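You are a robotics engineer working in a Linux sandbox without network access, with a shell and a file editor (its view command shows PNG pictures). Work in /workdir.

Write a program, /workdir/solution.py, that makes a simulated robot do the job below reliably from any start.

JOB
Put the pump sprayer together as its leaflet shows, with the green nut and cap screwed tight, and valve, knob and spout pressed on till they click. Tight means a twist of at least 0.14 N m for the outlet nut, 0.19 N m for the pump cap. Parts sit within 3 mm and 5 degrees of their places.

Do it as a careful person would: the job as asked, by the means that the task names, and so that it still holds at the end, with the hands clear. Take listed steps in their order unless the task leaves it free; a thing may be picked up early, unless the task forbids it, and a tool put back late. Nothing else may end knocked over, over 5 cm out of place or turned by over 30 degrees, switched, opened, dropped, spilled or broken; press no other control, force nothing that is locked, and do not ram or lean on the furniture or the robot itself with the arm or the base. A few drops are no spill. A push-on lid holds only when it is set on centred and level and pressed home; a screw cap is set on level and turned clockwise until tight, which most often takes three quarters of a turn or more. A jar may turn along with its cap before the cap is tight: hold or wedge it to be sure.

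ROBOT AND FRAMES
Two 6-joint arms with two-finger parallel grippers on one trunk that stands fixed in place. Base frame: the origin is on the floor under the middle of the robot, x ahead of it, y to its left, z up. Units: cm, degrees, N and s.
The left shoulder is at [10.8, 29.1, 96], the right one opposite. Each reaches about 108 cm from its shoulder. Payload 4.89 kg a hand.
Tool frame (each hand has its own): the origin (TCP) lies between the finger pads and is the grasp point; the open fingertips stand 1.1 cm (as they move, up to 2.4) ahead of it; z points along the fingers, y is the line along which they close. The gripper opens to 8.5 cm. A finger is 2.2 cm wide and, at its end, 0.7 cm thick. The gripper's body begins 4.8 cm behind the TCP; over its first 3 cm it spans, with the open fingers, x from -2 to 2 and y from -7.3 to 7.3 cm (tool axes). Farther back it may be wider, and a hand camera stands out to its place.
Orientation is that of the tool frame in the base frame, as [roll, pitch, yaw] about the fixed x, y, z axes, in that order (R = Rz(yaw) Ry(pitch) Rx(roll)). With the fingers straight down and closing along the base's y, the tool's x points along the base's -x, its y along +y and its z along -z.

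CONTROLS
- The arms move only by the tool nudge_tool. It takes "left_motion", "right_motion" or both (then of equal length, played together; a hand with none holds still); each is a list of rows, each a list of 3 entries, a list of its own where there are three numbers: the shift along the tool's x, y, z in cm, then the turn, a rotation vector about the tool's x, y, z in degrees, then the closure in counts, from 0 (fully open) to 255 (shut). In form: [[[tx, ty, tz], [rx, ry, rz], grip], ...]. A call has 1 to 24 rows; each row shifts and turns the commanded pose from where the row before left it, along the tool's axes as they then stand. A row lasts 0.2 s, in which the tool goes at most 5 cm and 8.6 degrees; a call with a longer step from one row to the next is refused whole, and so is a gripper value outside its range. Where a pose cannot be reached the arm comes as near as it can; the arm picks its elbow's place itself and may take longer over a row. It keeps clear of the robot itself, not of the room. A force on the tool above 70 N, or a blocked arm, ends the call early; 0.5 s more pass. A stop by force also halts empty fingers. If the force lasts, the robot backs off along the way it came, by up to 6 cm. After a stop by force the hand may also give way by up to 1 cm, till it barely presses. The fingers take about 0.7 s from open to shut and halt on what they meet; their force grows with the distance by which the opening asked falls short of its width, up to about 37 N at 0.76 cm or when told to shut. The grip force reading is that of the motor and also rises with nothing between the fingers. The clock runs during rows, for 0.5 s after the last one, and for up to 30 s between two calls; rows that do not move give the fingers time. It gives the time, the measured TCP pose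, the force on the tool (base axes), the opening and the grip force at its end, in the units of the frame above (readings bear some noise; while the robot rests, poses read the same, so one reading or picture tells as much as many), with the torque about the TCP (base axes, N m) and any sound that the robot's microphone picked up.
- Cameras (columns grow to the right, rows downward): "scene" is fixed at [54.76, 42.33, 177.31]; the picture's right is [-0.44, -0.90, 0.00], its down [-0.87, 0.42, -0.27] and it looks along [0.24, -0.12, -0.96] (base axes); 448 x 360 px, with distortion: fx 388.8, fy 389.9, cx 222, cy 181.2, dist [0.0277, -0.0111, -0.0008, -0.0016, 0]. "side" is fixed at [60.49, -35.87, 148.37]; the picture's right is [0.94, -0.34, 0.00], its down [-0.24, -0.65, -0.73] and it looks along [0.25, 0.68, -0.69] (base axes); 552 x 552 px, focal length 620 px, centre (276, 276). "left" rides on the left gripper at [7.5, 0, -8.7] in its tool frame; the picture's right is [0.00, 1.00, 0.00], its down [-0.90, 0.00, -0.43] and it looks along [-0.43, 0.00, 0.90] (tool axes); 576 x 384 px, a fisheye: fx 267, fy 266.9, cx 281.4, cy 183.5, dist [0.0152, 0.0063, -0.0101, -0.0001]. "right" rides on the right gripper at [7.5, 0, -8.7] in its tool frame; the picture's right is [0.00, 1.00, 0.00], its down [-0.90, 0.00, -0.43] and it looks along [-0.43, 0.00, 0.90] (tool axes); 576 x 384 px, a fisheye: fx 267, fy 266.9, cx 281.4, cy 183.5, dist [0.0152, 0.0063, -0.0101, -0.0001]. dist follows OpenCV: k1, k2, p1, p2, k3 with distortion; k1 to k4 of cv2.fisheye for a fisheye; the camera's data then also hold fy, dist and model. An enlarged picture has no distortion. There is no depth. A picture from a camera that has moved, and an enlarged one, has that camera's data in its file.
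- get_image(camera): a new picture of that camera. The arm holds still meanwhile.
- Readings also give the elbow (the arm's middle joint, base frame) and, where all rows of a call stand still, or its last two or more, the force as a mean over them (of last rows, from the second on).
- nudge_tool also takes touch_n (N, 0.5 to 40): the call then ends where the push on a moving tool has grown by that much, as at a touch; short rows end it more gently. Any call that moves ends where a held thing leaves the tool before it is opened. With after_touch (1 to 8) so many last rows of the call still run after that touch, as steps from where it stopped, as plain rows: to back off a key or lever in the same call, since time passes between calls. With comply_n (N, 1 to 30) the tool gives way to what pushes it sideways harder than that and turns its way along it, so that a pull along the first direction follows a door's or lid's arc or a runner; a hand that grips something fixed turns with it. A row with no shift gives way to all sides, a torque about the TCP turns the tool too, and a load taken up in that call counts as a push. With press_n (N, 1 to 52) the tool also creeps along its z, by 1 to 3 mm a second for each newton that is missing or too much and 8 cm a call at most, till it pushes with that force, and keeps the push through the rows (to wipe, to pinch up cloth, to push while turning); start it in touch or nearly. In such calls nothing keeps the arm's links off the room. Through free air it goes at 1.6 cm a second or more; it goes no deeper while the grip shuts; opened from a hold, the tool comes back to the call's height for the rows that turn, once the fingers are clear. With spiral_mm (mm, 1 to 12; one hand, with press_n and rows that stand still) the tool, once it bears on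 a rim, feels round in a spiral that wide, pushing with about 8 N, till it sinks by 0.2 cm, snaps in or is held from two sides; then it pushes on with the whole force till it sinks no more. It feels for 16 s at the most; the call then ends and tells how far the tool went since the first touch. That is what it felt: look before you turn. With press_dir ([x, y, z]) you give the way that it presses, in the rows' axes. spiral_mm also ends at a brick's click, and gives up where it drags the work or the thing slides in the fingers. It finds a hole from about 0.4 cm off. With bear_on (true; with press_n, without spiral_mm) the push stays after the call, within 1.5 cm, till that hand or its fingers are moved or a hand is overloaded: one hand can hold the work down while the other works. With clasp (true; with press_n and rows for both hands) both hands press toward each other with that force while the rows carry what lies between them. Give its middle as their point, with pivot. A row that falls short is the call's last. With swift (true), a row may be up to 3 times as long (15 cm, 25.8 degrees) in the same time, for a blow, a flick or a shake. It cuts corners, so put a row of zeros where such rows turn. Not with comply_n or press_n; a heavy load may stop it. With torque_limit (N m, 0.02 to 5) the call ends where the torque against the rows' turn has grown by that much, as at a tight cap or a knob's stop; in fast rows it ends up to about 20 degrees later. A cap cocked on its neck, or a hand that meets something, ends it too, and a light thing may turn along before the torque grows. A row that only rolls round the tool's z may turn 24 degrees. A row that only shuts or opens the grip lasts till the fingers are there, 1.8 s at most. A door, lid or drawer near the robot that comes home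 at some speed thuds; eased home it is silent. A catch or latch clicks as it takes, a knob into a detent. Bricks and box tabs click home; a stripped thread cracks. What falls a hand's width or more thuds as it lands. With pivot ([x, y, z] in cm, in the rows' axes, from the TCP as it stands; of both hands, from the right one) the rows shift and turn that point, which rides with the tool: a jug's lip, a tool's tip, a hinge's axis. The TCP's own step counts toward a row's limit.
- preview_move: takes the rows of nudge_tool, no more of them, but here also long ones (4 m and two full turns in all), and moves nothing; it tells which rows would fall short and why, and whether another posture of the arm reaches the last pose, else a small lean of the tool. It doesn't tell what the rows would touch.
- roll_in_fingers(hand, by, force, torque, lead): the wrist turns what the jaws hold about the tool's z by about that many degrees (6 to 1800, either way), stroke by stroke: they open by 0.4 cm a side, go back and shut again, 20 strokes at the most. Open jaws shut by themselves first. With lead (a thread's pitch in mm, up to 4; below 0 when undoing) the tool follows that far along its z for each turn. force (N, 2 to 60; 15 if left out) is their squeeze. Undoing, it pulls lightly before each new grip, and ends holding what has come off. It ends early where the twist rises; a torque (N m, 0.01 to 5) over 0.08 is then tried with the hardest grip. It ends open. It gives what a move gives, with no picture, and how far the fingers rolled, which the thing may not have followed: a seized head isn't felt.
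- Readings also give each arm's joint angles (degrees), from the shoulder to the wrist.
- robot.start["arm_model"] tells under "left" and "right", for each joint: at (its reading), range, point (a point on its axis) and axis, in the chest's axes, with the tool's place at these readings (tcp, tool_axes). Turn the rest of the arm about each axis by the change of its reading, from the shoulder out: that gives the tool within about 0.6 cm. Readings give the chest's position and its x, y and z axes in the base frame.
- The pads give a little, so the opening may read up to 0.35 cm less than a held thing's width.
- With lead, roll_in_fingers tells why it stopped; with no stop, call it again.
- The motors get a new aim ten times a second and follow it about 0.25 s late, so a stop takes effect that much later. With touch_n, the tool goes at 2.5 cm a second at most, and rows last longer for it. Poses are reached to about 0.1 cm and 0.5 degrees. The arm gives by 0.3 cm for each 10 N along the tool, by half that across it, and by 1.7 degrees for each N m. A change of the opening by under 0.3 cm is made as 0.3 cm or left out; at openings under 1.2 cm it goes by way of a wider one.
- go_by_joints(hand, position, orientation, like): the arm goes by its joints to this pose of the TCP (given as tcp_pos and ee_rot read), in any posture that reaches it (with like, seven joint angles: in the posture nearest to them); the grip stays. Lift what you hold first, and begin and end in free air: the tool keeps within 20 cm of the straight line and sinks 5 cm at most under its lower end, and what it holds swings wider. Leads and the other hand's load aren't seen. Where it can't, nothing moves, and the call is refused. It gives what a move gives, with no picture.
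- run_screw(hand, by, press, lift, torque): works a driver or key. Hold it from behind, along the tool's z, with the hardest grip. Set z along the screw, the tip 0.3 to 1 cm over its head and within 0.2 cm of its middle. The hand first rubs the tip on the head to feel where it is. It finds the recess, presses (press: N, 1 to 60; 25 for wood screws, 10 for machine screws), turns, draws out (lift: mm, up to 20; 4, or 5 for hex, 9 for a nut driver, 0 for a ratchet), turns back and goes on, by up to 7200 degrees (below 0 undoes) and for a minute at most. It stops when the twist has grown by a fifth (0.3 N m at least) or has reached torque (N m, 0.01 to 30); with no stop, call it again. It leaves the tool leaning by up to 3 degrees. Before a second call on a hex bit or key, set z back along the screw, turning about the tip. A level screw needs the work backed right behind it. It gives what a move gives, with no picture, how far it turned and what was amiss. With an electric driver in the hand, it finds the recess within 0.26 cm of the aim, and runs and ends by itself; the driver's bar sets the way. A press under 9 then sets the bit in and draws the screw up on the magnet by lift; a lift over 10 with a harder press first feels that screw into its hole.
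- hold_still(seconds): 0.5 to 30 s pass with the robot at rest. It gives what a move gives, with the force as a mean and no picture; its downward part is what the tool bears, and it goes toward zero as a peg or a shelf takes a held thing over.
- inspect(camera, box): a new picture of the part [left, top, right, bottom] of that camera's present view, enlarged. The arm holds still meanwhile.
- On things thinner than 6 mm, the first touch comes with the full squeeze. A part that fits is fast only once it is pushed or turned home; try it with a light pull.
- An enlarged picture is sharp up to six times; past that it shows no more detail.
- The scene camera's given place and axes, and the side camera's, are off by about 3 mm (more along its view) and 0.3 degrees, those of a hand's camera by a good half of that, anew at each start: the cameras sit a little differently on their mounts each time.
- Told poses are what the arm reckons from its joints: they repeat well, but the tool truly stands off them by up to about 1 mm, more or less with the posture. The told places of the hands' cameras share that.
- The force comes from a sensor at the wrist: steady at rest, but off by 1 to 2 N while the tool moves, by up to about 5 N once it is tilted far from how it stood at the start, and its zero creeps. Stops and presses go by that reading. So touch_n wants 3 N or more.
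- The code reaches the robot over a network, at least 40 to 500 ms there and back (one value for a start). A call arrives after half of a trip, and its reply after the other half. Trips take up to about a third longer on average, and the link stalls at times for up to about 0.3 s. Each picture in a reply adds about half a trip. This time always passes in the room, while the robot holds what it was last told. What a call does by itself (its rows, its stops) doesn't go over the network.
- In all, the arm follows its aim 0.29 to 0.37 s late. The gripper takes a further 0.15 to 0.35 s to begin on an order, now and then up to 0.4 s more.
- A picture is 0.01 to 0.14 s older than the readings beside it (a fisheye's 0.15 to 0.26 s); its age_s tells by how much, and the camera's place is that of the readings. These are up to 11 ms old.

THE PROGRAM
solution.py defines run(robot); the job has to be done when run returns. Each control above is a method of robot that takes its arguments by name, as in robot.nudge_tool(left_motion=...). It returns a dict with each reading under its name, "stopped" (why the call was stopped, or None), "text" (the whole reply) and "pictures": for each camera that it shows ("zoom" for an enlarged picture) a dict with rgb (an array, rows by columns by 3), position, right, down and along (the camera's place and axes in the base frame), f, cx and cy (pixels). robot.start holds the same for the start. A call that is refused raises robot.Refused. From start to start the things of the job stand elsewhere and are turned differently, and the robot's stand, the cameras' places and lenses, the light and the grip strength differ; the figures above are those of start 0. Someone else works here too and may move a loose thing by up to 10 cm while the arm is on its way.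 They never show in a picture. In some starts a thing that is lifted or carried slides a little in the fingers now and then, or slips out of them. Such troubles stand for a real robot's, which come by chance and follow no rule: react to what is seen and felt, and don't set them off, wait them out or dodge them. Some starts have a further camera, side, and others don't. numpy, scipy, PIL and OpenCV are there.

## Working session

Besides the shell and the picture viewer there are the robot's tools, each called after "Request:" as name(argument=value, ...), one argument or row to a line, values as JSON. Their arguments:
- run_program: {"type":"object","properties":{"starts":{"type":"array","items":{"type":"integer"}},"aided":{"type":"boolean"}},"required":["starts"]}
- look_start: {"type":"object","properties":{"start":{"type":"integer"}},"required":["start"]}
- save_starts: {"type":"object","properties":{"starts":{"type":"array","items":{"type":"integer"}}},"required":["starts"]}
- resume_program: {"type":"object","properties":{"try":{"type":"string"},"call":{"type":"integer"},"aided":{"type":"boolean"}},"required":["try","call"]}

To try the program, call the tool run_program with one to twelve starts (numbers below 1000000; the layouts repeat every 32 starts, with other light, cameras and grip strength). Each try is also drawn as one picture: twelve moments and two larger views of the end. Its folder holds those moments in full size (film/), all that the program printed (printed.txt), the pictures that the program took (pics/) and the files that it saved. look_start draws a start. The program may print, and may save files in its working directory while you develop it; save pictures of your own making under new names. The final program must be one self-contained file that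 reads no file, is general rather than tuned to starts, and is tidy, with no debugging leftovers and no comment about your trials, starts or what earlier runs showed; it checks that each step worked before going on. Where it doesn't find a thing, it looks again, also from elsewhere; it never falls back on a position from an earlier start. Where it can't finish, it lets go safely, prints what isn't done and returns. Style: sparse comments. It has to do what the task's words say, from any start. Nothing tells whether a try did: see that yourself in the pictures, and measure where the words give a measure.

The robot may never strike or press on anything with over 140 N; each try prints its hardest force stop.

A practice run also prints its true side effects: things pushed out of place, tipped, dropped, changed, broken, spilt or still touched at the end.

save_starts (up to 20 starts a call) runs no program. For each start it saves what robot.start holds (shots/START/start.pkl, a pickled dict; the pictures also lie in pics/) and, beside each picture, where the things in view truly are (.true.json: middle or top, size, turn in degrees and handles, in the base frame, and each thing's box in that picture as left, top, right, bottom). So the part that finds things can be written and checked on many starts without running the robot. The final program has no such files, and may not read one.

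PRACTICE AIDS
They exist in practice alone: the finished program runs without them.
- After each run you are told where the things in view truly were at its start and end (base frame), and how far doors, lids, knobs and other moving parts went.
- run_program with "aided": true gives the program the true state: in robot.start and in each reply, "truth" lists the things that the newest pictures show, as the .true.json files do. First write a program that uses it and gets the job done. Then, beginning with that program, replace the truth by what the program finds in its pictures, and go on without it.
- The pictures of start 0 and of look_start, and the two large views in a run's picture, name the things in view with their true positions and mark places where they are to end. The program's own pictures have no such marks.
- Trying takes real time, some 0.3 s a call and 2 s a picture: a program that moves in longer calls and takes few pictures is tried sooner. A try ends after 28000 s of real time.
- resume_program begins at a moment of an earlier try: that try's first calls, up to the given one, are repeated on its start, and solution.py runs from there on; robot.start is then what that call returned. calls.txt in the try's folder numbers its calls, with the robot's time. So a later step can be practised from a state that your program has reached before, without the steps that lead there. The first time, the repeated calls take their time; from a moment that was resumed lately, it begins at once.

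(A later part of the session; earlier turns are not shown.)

View /workdir/runs/034_start0/film.png

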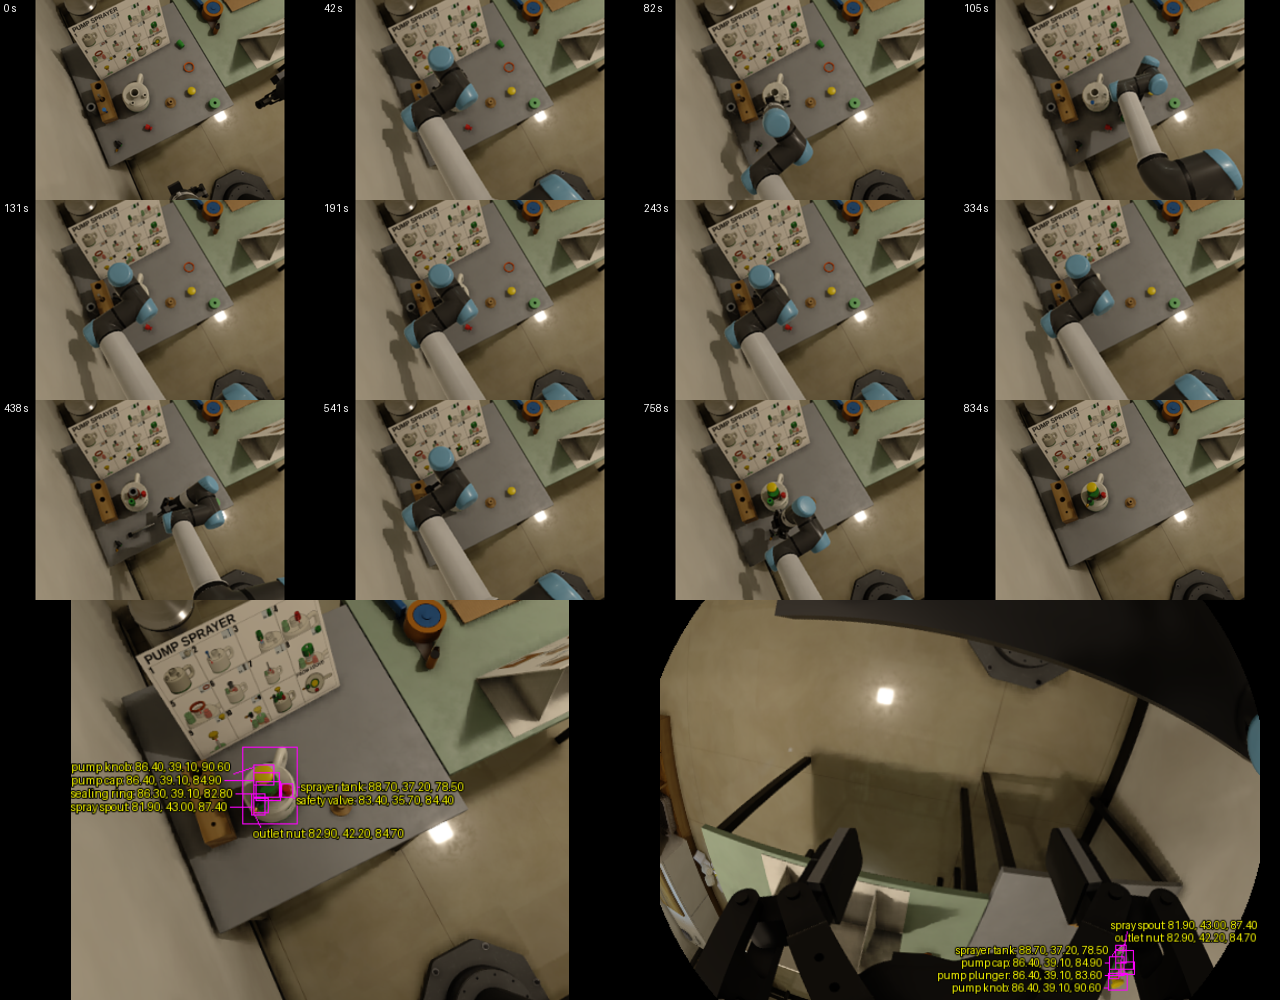

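```bash
cd /workdir && cat src/01_base.py src/02_shapes.py src/03_vision.py
```

```text
"""Puts the pump sprayer together in the order of its leaflet.

Things are found by fitting their known shapes to pictures: roughly from the scene
camera, finely from the working hand's camera, which is first calibrated on the tank.
Lengths are in cm, angles in degrees, and poses are 4 x 4 matrices in the base frame.
"""
import functools
import itertools
from collections import namedtuple
from contextlib import suppress

import cv2
import numpy as np
from scipy.ndimage import gaussian_filter1d
from scipy.optimize import least_squares
from scipy.spatial.transform import Rotation

TABLE_Z = 72.0
X, Y, Z = np.eye(3)
HOME = np.eye(4)
inv = np.linalg.inv
norm = np.linalg.norm


class Trouble(Exception):
    """A step went wrong, and may be tried again."""


class NoWay(Trouble):
    """The hand can't get to a place."""


class Lost(Exception):
    """The job can't go on."""


# ---------------------------------------------------------------- geometry

def unit(v):
    v = np.asarray(v, float)
    return v / np.maximum(norm(v, axis=-1, keepdims=True), 1e-12)


def pose_of(position, rotation=np.eye(3)):
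    pose = np.eye(4)
    pose[:3, :3], pose[:3, 3] = rotation, position
    return pose


def shift(x, y=None, z=None):
    return pose_of(x if y is None else (x, y, z))


def turn(axis, degrees, about=(0, 0, 0)):
    rotation = cv2.Rodrigues(unit(axis) * np.radians(degrees))[0]
    return pose_of(about - rotation @ np.asarray(about, float), rotation)


def twist(move):
    """The pose for a shift and a rotation vector in degrees."""
    return pose_of(move[:3], cv2.Rodrigues(np.radians(move[3:]))[0])


def frame(position, z, x):
    z = unit(z)
    x = unit(x - z * np.dot(x, z))
    return pose_of(position, np.column_stack([x, np.cross(z, x), z]))


def standing(x, y, yaw=0.0, z=TABLE_Z):
    return shift(x, y, z) @ turn(Z, yaw)


def apply(pose, points):
    return np.asarray(points, float) @ pose[:3, :3].T + pose[:3, 3]


def apply_each(poses, points):
    return points @ poses[:, :3, :3].transpose(0, 2, 1) + poses[:, None, :3, 3]


def angle(u, v):
    return np.degrees(np.arccos(np.clip(np.sum(unit(u) * unit(v), axis=-1), -1, 1)))


def wrap(degrees):
    return (degrees + 180) % 360 - 180


def heading(v):
    return np.degrees(np.arctan2(v[1], v[0]))


def level(degrees):
    return np.array([np.cos(np.radians(degrees)), np.sin(np.radians(degrees)), 0.0])


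def rotation_between(a, b):
    """The rotation vector from pose a to pose b, in a's axes."""
    return Rotation.from_matrix(a[:3, :3].T @ b[:3, :3]).as_rotvec(degrees=True)


def distance(a, b):
    return norm(a[:3, 3] - b[:3, 3])


def near(a, b, length, degrees):
    return distance(a, b) < length and norm(rotation_between(a, b)) < degrees


def straight(a, b, step=4.5):
    """Evenly spaced poses on the straight way from a to b, without a itself."""
    way, spin = b[:3, 3] - a[:3, 3], rotation_between(a, b)
    count = int(max(norm(way) / step, norm(spin) / 8.3)) + 1
    return [shift(way * s) @ a @ twist(np.r_[0, 0, 0, spin * s])
            for s in np.arange(1, count + 1) / count]


def through(poses, step=4.5):
    return [pose for a, b in zip(poses, poses[1:]) for pose in straight(a, b, step)]


def ramp(value, low, high):
    return np.clip((value - low) / (high - low), 0, 1)


# ---------------------------------------------------------------- shapes

def circle(radius, z, count=48):
    a = np.arange(count) * 2 * np.pi / count
    return np.stack([radius * np.cos(a), radius * np.sin(a), np.full(count, z)], 1)


class Shape:
    """Convex hulls and rims that show in pictures; boxes and rods that are in the way.

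    Each hull and rim has a cue: a colour, 'dark' or 'light' against its
    surroundings, or 'edge' for any contrast.
    """

    def __init__(self):
        self.hulls, self.rims, self.solids, self.members = [], [], [], []

    def lathe(self, cue, *profile, at=HOME):
        for (r0, z0), (r1, z1) in zip(profile, profile[1:]):
            if z1 > z0:
                self.hulls.append((cue, apply(at, np.vstack([circle(r0, z0), circle(r1, z1)]))))
                self.rod(max(r0, r1), z0, z1, at)
        return self

    def rod(self, radius, z0, z1, at=HOME):
        half = np.array([radius, radius, (z1 - z0) / 2])
        self.solids.append((True, at @ shift(0, 0, (z0 + z1) / 2), half))
        return self

    def box(self, cue, xs, ys, zs, at=HOME):
        corners = np.array(list(itertools.product(xs, ys, zs)), float)
        if cue:
            self.hulls.append((cue, apply(at, corners)))
        self.solids.append((False, at @ shift(corners.mean(0)), np.ptp(corners, axis=0) / 2))
        return self

    def rim(self, cue, radius, z, at=HOME):
        self.rims.append((cue, apply(at, circle(radius, z)), at[:3, 2]))
        return self

    def add(self, other, at=HOME):
        self.members.append((other, at))
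        self.hulls += [(cue, apply(at, points)) for cue, points in other.hulls]
        self.rims += [(cue, apply(at, points), at[:3, :3] @ up) for cue, points, up in other.rims]
        self.solids += [(is_rod, at @ pose, half) for is_rod, pose, half in other.solids]
        return self

    @property
    def corners(self):
        return np.vstack([points for _, points in self.hulls])

    @property
    def middle(self):
        corners = self.corners
        return (corners.min(0) + corners.max(0)) / 2

    @property
    def extent(self):
        return norm(self.corners - self.middle, axis=1).max()

    def coloured(self, cue):
        """The corners of the hulls with that cue, or else all corners."""
        return np.vstack([points for own, points in self.hulls if own == cue] or [self.corners])

    def skin(self, spacing):
        """Points all over the solids."""
        points = []
        for is_rod, pose, half in self.solids:
            lines = [np.linspace(-h, h, int(np.ceil(2 * h / spacing)) + 1) for h in half]
            grid = np.array(list(itertools.product(*lines)))
            grid = grid[(np.abs(grid) > half - 1e-6).any(1)]
            if is_rod:
                grid[:, :2] = unit(grid[:, :2]) * np.abs(grid[:, :2]).max(1, keepdims=True)
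            points.append(apply(pose, grid))
        return np.vstack(points)

    def gap(self, points):
        """The signed distance from each point to the nearest solid."""
        flat = np.reshape(points, (-1, 3))
        best = np.full(len(flat), 99.0)
        for is_rod, pose, half in self.solids:
            x, y, z = np.abs(pose[:3, :3].T @ (flat - pose[:3, 3]).T)
            if is_rod:
                out = np.array([np.sqrt(x * x + y * y) - half[0], z - half[2]])
            else:
                out = np.array([x, y, z]) - half[:, None]
            outside = np.sqrt((np.maximum(out, 0) ** 2).sum(0))
            best = np.minimum(best, outside + np.minimum(out.max(0), 0))
        return best.reshape(np.shape(points)[:-1])

    def in_sight(self, eye, points, grow):
        """The solids that come near the bundle of sight lines to these points."""
        if len(self.solids) < 4 or not len(points):
            return self.solids
        offsets = np.array([pose[:3, 3] for _, pose, _ in self.solids]) - eye
        sizes = norm(np.array([half for *_, half in self.solids]) + grow, axis=1) / norm(offsets, axis=1)
        axis = points.mean(0) - eye
        apart = angle(offsets, axis) - angle(points - eye, axis).max()
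        return itertools.compress(self.solids, (sizes > 1) | (np.sin(np.radians(np.minimum(apart, 90))) < sizes))

    def crossed(self, eye, points, grow=0.0, until=1.0):
        """Whether the sight line to each point meets a solid before that share of its length."""
        hit = np.zeros(len(points), bool)
        for is_rod, pose, half in self.in_sight(eye, points, grow):
            start = (eye - pose[:3, 3]) @ pose[:3, :3]
            way = (points - eye) @ pose[:3, :3] + 1e-9
            size = half + grow
            ends = np.sort([(-size - start) / way, (size - start) / way], axis=0)
            first, last = ends[0].max(1), ends[1].min(1)
            if is_rod:
                a, b = (way[:, :2] ** 2).sum(1), way[:, :2] @ start[:2]
                root = b * b - a * (start[:2] @ start[:2] - size[0] ** 2)
                spread = np.sqrt(np.maximum(root, 0))
                first = np.maximum(first, (-b - spread) / a)
                last = np.minimum(last, (-b + spread) / a)
            hit |= (first < last) & (first < until) & (last > 0)
        return hit


def ring_shape():
    shape = Shape()
    section = (2.81, 0), (2.81, 0.8), (2.28, 0.8), (2.16, 0.65), (2.16, 0.15), (2.28, 0)
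    loops = [circle(r, z, 24) for r, z in section]
    for i in range(24):
        shape.hulls.append(('orange', np.vstack([loop[[i - 1, i]] for loop in loops])))
    for i in range(12):
        shape.box(None, (2.15, 2.8), (-0.66, 0.66), (0, 0.8), turn(Z, 30 * i))
    return shape


def tank_shape():
    shape = Shape().lathe('light', (5.9, 0), (6.2, 0.3), (6.2, 9.3), (5.6, 10.4))
    shape.rim('edge', 5.6, 10.4)
    shape.lathe('light', (2.05, 10.4), (2.05, 13.0)).rim('light', 2.05, 13.0)
    shape.rim('dark', 1.6, 12.9)
    for boss in (OUTLET, VALVE_BOSS):
        shape.lathe('light', (0.9, 10.4), (0.9, 12.0), at=boss).rim('light', 0.9, 12.0, boss)
        shape.rim('dark', 0.5, 11.9, boss)
    bends = np.array([(5.5, 0, 8.1), (9.4, 0, 8.1), (11.0, 0, 6.6), (11.0, 0, 3.7), (9.4, 0, 2.2),
                      (5.5, 0, 2.2)])
    for a, b in zip(bends, bends[1:]):
        shape.lathe('light', (1.15, -0.4), (1.15, norm(b - a) + 0.4), at=frame(a, b - a, Y))
    return shape


def block_shape():
    shape = Shape().box('wood', (-3.2, 3.2), (-9.75, 9.75), (0, 7.5))
    for hole, radius in ((TUBE_HOLE, 0.55), (PLUNGER_HOLE, 1.27), (BARREL_HOLE, 1.65)):
        shape.rim('dark', radius, 7.5, hole)
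    return shape


def leaflet_shape():
    lean = turn(Y, 27.5)
    shape = Shape().box('light', (0, 0.2), (-21, 21), (0, 29.6), lean)
    return shape.box(None, (0, 5), (-21, 21), (3, 28), lean).box(None, (0, 19), (-21, 21), (0, 1))


def table_shape():
    """The wall stands along the table's left edge, and a cluttered bench on its right."""
    shape = Shape().box(None, (-33.5, 33.5), (-34, 34), (-4, 0))
    shape.hulls.append(('edge', np.array([[x, y, 0.0] for x in (-33.5, 33.5) for y in (-34, 34)])))
    shape.box(None, (-200, 200), (34.6, 60), (-72, 200))
    shape.box(None, (-25, 60), (-130, -35), (-72, 1)).box(None, (0, 60), (-130, -40), (0, 12))
    return shape.box(None, (-27, 60), (-130, -48), (0, 28))


TABLE_HALF = (33.5, 34.0)
OUTLET, VALVE_BOSS = shift(-4.6, 0, 0), shift(0, -4.6, 0)
TUBE_HOLE, PLUNGER_HOLE, BARREL_HOLE = shift(0, -6.25, 0), shift(0, 0.2, 0), shift(0, 6.9, 0)
NOZZLE = shift(0, 0, 2.73) @ turn(Y, 76)

SHAPES = {
    'table': table_shape(),
    'leaflet': leaflet_shape(),
    'block': block_shape(),
    'tank': tank_shape(),
    'rest': Shape().lathe('wood', (2.79, 0), (2.79, 0.57), (1.2, 0.57), (1.2, 2.4))
                   .rim('edge', 1.2, 2.4).rim('dark', 0.51, 2.3),
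    'tube': Shape().lathe('blue', (0.2, 0), (0.3, 0.2), (0.3, 10.0), (0.43, 10.3), (0.43, 10.8),
                          (0.85, 10.8), (0.85, 11.7), (0.75, 11.8)),
    'nut': Shape().lathe('green', (1.45, 0), (1.45, 2.35), (1.23, 2.35), (1.23, 3.96))
                  .rim('edge', 0.55, 3.96),
    'valve': Shape().lathe('red', (1.25, 0), (1.25, 1.8), (0.6, 1.8), (0.6, 2.57), (0.95, 2.57),
                           (0.95, 3.05), (0.81, 3.2)),
    'ring': ring_shape(),
    'barrel': Shape().lathe('edge', (1.52, 0), (1.52, 9.0), (2.04, 9.0), (2.04, 9.9))
                     .rim('edge', 2.04, 9.9).rim('dark', 1.2, 9.8),
    'plunger': Shape().lathe('dark', (1.15, 0), (1.15, 1.0))
                      .lathe('edge', (0.6, 1.0), (0.6, 13.4), (0.44, 13.7)).rim('edge', 0.44, 13.7),
    'cap': Shape().lathe('green', (2.59, 0), (2.59, 3.1)).rim('edge', 2.59, 3.1).rim('edge', 0.65, 3.05)
                  .rim('edge', 2.59, 0, turn(X, 180)).rim('edge', 2.22, 0, turn(X, 180)),
    'knob': Shape().lathe('yellow', (1.38, 0), (1.38, 1.76), (2.09, 1.76), (2.09, 2.57), (1.4, 3.0)),
    'spout': Shape().lathe('dark', (0.26, 0), (0.45, 0.36), (0.45, 1.4), (1.04, 1.4), (1.04, 3.56),
                           (0.93, 3.73))
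                    .lathe('green', (0.58, 3.73), (0.58, 4.0))
                    .lathe('dark', (0.44, 0.6), (0.44, 2.4), at=NOZZLE)
                    .lathe('brass', (0.6, 2.4), (0.6, 3.27), (0.29, 3.77), at=NOZZLE),
}


# ---------------------------------------------------------------- vision

# hue, its tolerance, and the saturation from which a colour counts
COLOURS = {'green': (121, 28, 0.16), 'yellow': (53, 9, 0.35), 'orange': (21, 9, 0.3),
           'red': (2, 10, 0.25), 'blue': (214, 25, 0.2), 'wood': (36, 10, 0.25),
           'brass': (42, 14, 0.35)}

Outline = namedtuple('Outline', 'points pixels normals cues share')
Fit = namedtuple('Fit', 'pose score')
NO_FIT = Fit(None, 0.0)


def cue_map(cue, rgb):
    """An image that is higher inside what has this cue than around it."""
    if cue in COLOURS:
        hue, tolerance, least = COLOURS[cue]
        hues, saturation, value = cv2.split(cv2.cvtColor(np.maximum(rgb, 0), cv2.COLOR_RGB2HSV))
        saturation = saturation * value / (value + 8)
        return (ramp(np.abs(wrap(hues - hue)), 1.3 * tolerance, 0.7 * tolerance)
                * ramp(saturation, 0.6 * least, least + 0.25))[..., None]
    if cue == 'edge':
        return np.log(np.maximum(rgb, 0) + 6) * 1.5
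    light = np.log(np.maximum(rgb.mean(-1, keepdims=True), 0) + 6)
    return light * 2 if cue == 'light' else -light


def stitch(tiles):
    """One picture of enlarged ones that overlap, with their exposures evened out."""
    focal = tiles[0]['f']
    warps = [np.array([[1, 0, -t['cx']], [0, 1, -t['cy']]]) * focal / t['f'] for t in tiles]
    low = np.min([warp[:, 2] for warp in warps], 0)
    high = np.max([warp @ [*t['rgb'].shape[1::-1], 1] for warp, t in zip(warps, tiles)], 0)
    width, height = (high - low).astype(int)
    whole, filled = np.zeros((height, width, 3), np.float32), np.zeros((height, width), bool)
    for warp, tile in zip(warps, tiles):
        warp[:, 2] -= low
        padded = np.dstack([tile['rgb'], np.ones(tile['rgb'].shape[:2])]).astype(np.float32)
        placed = cv2.warpAffine(padded, warp, (width, height))
        rgb, covered = placed[..., :3], placed[..., 3] > 0.99
        shared = covered & filled
        if shared.any():
            rgb = rgb * whole[shared].mean() / rgb[shared].mean()
        whole[covered & ~filled] = rgb[covered & ~filled]
        filled |= covered
    return dict(tiles[0], rgb=whole, cx=-low[0], cy=-low[1])


class View:
    """A picture without distortion, with what hides things in it."""

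    def __init__(self, picture, white=1.0, mount=np.zeros(6)):
        self.rgb = (picture['rgb'] / white).astype(np.float32)
        self.focal, self.centre = picture['f'], np.array([picture['cx'], picture['cy']])
        self.size = np.array(self.rgb.shape[1::-1])
        self.told = frame(picture['position'], picture['along'], np.array(picture['right']))
        self.pose = self.told @ twist(mount)
        self.robot, self.things = Shape(), Shape()
        self.cache = {}

    @property
    def eye(self):
        return self.pose[:3, 3]

    def project(self, points):
        local = (points - self.eye) @ self.pose[:3, :3]
        return local[..., :2] / np.maximum(local[..., 2:], 0.5) * self.focal + self.centre

    def ray(self, pixels):
        flat = (np.asarray(pixels) - self.centre) / self.focal
        return np.concatenate([flat, np.ones_like(flat[..., :1])], -1) @ self.pose[:3, :3].T

    def on_plane(self, pixels, z):
        ray = self.ray(pixels)
        return self.eye + ray * (z - self.eye[2]) / np.minimum(ray[..., 2:], -0.02)

    def scale(self, point):
        """Pixels for each cm at that point."""
        return self.focal / max((point - self.eye) @ self.pose[:3, 2], 0.5)

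    def sample(self, pixels):
        return cv2.remap(self.rgb, pixels.astype(np.float32), None, cv2.INTER_LINEAR,
                         borderMode=cv2.BORDER_REPLICATE)

    def shows(self, points):
        pixels = self.project(points)
        inside = ((pixels > 4) & (pixels < self.size - 5)).all(1)
        margin = 0.2 + 0.006 * norm(points.mean(0) - self.eye)
        behind = 1 + 4 / norm(points - self.eye, axis=1)
        return (inside & ~self.robot.crossed(self.eye, points, margin, behind)
                & ~self.things.crossed(self.eye, points, -0.03, 1 - (behind - 1) / 30))

    def slopes(self, cue, step):
        """Gradients of a cue at a coarser resolution, with their strength levelled off."""
        if (cue, step) not in self.cache:
            small = cv2.GaussianBlur(self.rgb, (0, 0), 0.4 * step)[::step, ::step]
            image = cue_map(cue, np.ascontiguousarray(small))
            slope = np.stack([np.gradient(image, axis=1), np.gradient(image, axis=0)], -1)
            strength = norm(slope, axis=-1)
            slope = np.take_along_axis(slope, strength.argmax(-1)[..., None, None], 2)[:, :, 0]
            self.cache[cue, step] = -slope / (strength.max(-1, keepdims=True) + 0.07)
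        return self.cache[cue, step]


def outline(view, shape, pose, count=200):
    """Visible points on a shape's outline and rims, with their outward normals in the picture."""
    if shape.members:
        return joint_outline(view, shape.members, pose, count)
    features = shape.hulls + [(cue, points, up) for cue, points, up in shape.rims
                              if angle(pose[:3, :3] @ up, view.eye - apply(pose, points[0])) < 80]
    loops = []
    for cue, points, *_ in features:
        pixels = view.project(apply(pose, points)).astype(np.float32)
        order = cv2.convexHull(pixels, returnPoints=False)[:, 0]
        loops.append((cue, points[order], pixels[order]))
    starts, ends = (np.vstack([np.roll(loop[1], k, 0) for loop in loops]) for k in (0, -1))
    tails, heads = (np.vstack([np.roll(loop[2], k, 0) for loop in loops]) for k in (0, -1))
    owner = np.concatenate([np.full(len(loop[1]), i) for i, loop in enumerate(loops)])
    is_telling = np.array([cue == 'brass' or bool(up) and (cue == 'dark' or np.ptp(points[:, 0]) < 1.4)
                           for cue, points, *up in features])
    lengths = norm(heads - tails, axis=1) * np.where(is_telling[owner], 2.5, 1) + 1e-9
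    passed = np.cumsum(lengths)
    marks = np.arange(0.1, passed[-1], max(passed[-1] / (4 * count), 1.0))
    edge = np.searchsorted(passed, marks)
    part = 1 - (passed[edge] - marks) / lengths[edge]
    points = starts[edge] + part[:, None] * (ends - starts)[edge]
    normals = unit((heads - tails)[edge][:, ::-1] * [1, -1])
    placed = apply(pose, points)
    pixels = view.project(placed)

    keep = np.ones(len(points), bool)
    is_rim = owner[edge] >= len(shape.hulls)
    probes = pixels + 0.6 * normals
    for _, _, loop in loops[:len(shape.hulls)]:
        within = np.flatnonzero(keep & ~is_rim & ((probes > loop.min(0)) & (probes < loop.max(0))).all(1))
        sides = (np.roll(loop, -1, 0) - loop)[:, ::-1] * [1, -1]
        keep[within] = (probes[within] @ sides.T - (loop * sides).sum(1)).max(1) > 0
    if is_rim.any():
        keep[is_rim] = ~shape.crossed(apply(inv(pose), view.eye), points[is_rim], -0.13)
    chosen = np.flatnonzero(keep)
    chosen = chosen[np.linspace(0, len(chosen) - 1, min(count, len(chosen))).astype(int)]
    seen = view.shows(placed[chosen])
    chosen = chosen[seen]
    cues = np.array([loop[0] for loop in loops])[owner[edge[chosen]]]
    return Outline(points[chosen], pixels[chosen], normals[chosen], cues, seen.mean())


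def joint_outline(view, members, pose, count):
    """The outlines of a thing and of the parts on it, less what they hide of one another."""
    eye, lines = apply(inv(pose), view.eye), []
    for i, (shape, at) in enumerate(members):
        line = outline(view, shape, pose @ at, count // 3 if i else count)
        points, keep = apply(at, line.points), np.ones(len(line.points), bool)
        for other, place in members[:i] + members[i + 1:]:
            keep &= ~other.crossed(apply(inv(place), eye), apply(inv(place), points), -0.03, 0.995)
        lines.append(Outline(points[keep], line.pixels[keep], line.normals[keep], line.cues[keep],
                             line.share))
    return Outline(*map(np.concatenate, list(zip(*lines))[:4]), lines[0].share)


def find_edges(view, line, reach):
    """For each outline point, how far out along its normal the edge lies, and how clear it is."""
    pitch = max(0.5, reach / 12)
    steps = np.arange(-1 - round(reach / pitch) - 5, round(reach / pitch) + 7) * pitch
    along = line.normals[:, ::-1] * [1, -1]
    strips = line.pixels[:, None] + steps[:, None] * line.normals[:, None]
    profile = sum(view.sample(strips + k * along[:, None]) for k in (-1.2, 0, 1.2)) / 3
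    score = np.zeros(profile.shape[:2])
    for cue in set(line.cues):
        rows = line.cues == cue
        slope = -gaussian_filter1d(cue_map(cue, profile[rows]), 1.5, axis=1, order=1)
        score[rows] = np.abs(slope).max(-1) if cue == 'edge' else np.maximum(slope[..., 0], 0)
    score /= score + 0.04
    peak = (score >= np.roll(score, 1, 1)) & (score >= np.roll(score, -1, 1))
    rank = score * peak * np.exp(-0.35 * (steps / reach) ** 2) * (np.abs(steps) <= reach + pitch)
    rows, best = np.arange(len(score)), rank.argmax(1)
    clarity = score[rows, best] * (rank[rows, best] > 0)

    contrast = norm(gaussian_filter1d(profile, 1.5, axis=1, order=1), axis=-1)
    around = np.clip(best[:, None] + np.arange(-3, 4), 1, len(steps) - 2)
    best = around[rows, contrast[rows[:, None], around].argmax(1)]
    a, b, c = (contrast[rows, best + k] for k in (-1, 0, 1))
    fraction = np.clip(0.5 * (a - c) / np.minimum(a - 2 * b + c, -1e-6), -0.5, 0.5)
    return steps[best] + pitch * fraction, clarity


def refine(views, shape, guess, slack, axes=np.eye(3), reach=0.25):
    """Moves a pose onto the edges. Slack is how far it may be off along and about the axes."""
    pivot = pose_of(apply(guess, shape.middle), axes)
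    move, pose = np.zeros(6), guess
    prior = np.diag(1 / np.square(np.asarray(slack, float)))
    for narrowing in (1, 0.7, 0.45, 0.3, 0.15, 0.1, 0.1):
        slopes, offsets, weights, widths, shares = [], [], [], [], []
        for view in views:
            line = outline(view, shape, pose)
            shares.append(line.share)
            if len(line.points) < 8:
                continue
            width = max(1.5, reach * narrowing * view.scale(pivot[:3, 3]))
            offset, clarity = find_edges(view, line, width)
            placed = apply(pose, line.points)
            depth = (placed - view.eye) @ view.pose[:3, 2]
            inward = -((line.pixels - view.centre) * line.normals).sum(1)
            push = np.c_[line.normals * view.focal, inward] / depth[:, None] @ view.pose[:3, :3].T
            swing = np.radians(np.cross(placed - pivot[:3, 3], push))
            slopes.append(np.c_[push @ axes, swing @ axes])
            offsets.append(offset)
            weights.append(clarity)
            widths.append(np.full(len(offset), width))
        if not slopes:
            return NO_FIT
        slopes = np.vstack(slopes)
        offsets, weights, widths = map(np.concatenate, (offsets, weights, widths))
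        step = np.zeros(6)
        for _ in range(4):
            miss = offsets - slopes @ step
            weight = 0.3 * (weights / (1 + (3 * miss / widths) ** 2)) ** 2
            step = np.linalg.solve(slopes.T * weight @ slopes + prior,
                                   slopes.T @ (weight * offsets) - prior @ move)
        move = move + step
        pose = pivot @ twist(move) @ inv(pivot) @ guess
    found = np.abs(offsets - slopes @ step) < max(1.2, 0.035 * view.scale(pivot[:3, 3]))
    return Fit(pose, np.mean(found * ramp(weights, 0.1, 0.4)) * min(1, 0.5 + max(shares)))


def match(view, shape, guess, spread, keep_height=True, detail=30):
    """Slides a pose's outline over the picture; gives the best score and the pose moved there."""
    middle = apply(guess, shape.middle)
    scale = view.scale(middle)
    step = max(1, round(scale / np.clip(detail / shape.extent, detail / 20, detail / 2.7)))
    line = outline(view, shape, guess, 110)
    if line.share < 0.2:
        return 0.0, guess
    span = int(min(spread * scale / step, 150)) + 1
    score = np.zeros((2 * span + 1, 2 * span + 1), np.float32)
    for cue in set(line.cues):
        padded = np.pad(view.slopes(cue, step), ((span, span + 1), (span, span + 1), (0, 0)))
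        rows = line.cues == cue
        for (u, v), (a, b) in zip(np.round(line.pixels[rows] / step).astype(int), line.normals[rows]):
            window = padded[v:v + len(score), u:u + len(score)]
            agreement = window[..., 0] * a + window[..., 1] * b
            score += np.abs(agreement) if cue == 'edge' else np.maximum(agreement, -0.3)
    row, column = np.unravel_index(score.argmax(), score.shape)
    pixel = view.project(middle) + (np.array([column, row]) - span) * step
    if keep_height:
        moved = view.on_plane(pixel, middle[2])
    else:
        moved = view.eye + view.ray(pixel) * view.focal / scale
    return score.max() / len(line.points) * min(1, 0.5 + line.share), shift(moved - middle) @ guess


def best_of(fits):
    return max(fits, key=lambda fit: fit.score, default=NO_FIT)


def shortlist(view, shape, guesses, spread, keep_height, detail, kept):
    ranked = sorted((match(view, shape, guess, spread, keep_height, detail) for guess in guesses),
                    key=lambda item: -item[0])
    return [pose for score, pose in ranked[:kept] if score > 0.7 * ranked[0][0]]


def locate(view, shape, guesses, spread, slack, axes=np.eye(3), keep_height=True):
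    """The best fit of a shape within that spread of any of the guesses."""
    for detail, kept in ((30, 8), (75, 3)):
        guesses = shortlist(view, shape, guesses, spread, keep_height, detail, kept)
        spread = min(spread, 0.12 * shape.extent)
    fits = [refine([view], shape, guess, slack, axes, max(0.25, 0.03 * shape.extent)) for guess in guesses]
    return best_of(Fit(pose, (support + match(view, shape, pose, 0, keep_height, 75)[0]) / 2)
                   for pose, support in fits if support)


def locate_freely(view, shape, guesses, spread):
    """As locate, for a part that may stand at any slant."""
    corners, centre = shape.corners, shape.middle

    def above_table(pose):
        sight = apply(pose, centre) - view.eye
        return shift(sight / sight[2] * max(TABLE_Z - apply(pose, corners)[:, 2].min(), 0)) @ pose

    slack = (1, 1, 0.6, 10, 10, 10)
    poses = shortlist(view, shape, map(above_table, guesses), spread, True, 16, 20 + len(guesses) // 20)
    for reach in (0.5, 0.3):
        fits = [refine([view], shape, pose, slack, reach=reach) for pose in poses]
        poses = [above_table(fit.pose) for fit in fits if fit.score]
        poses = shortlist(view, shape, poses, 0.3, True, 30, 8 + len(poses) // 5)
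    return locate(view, shape, poses, 0.3, slack)
```

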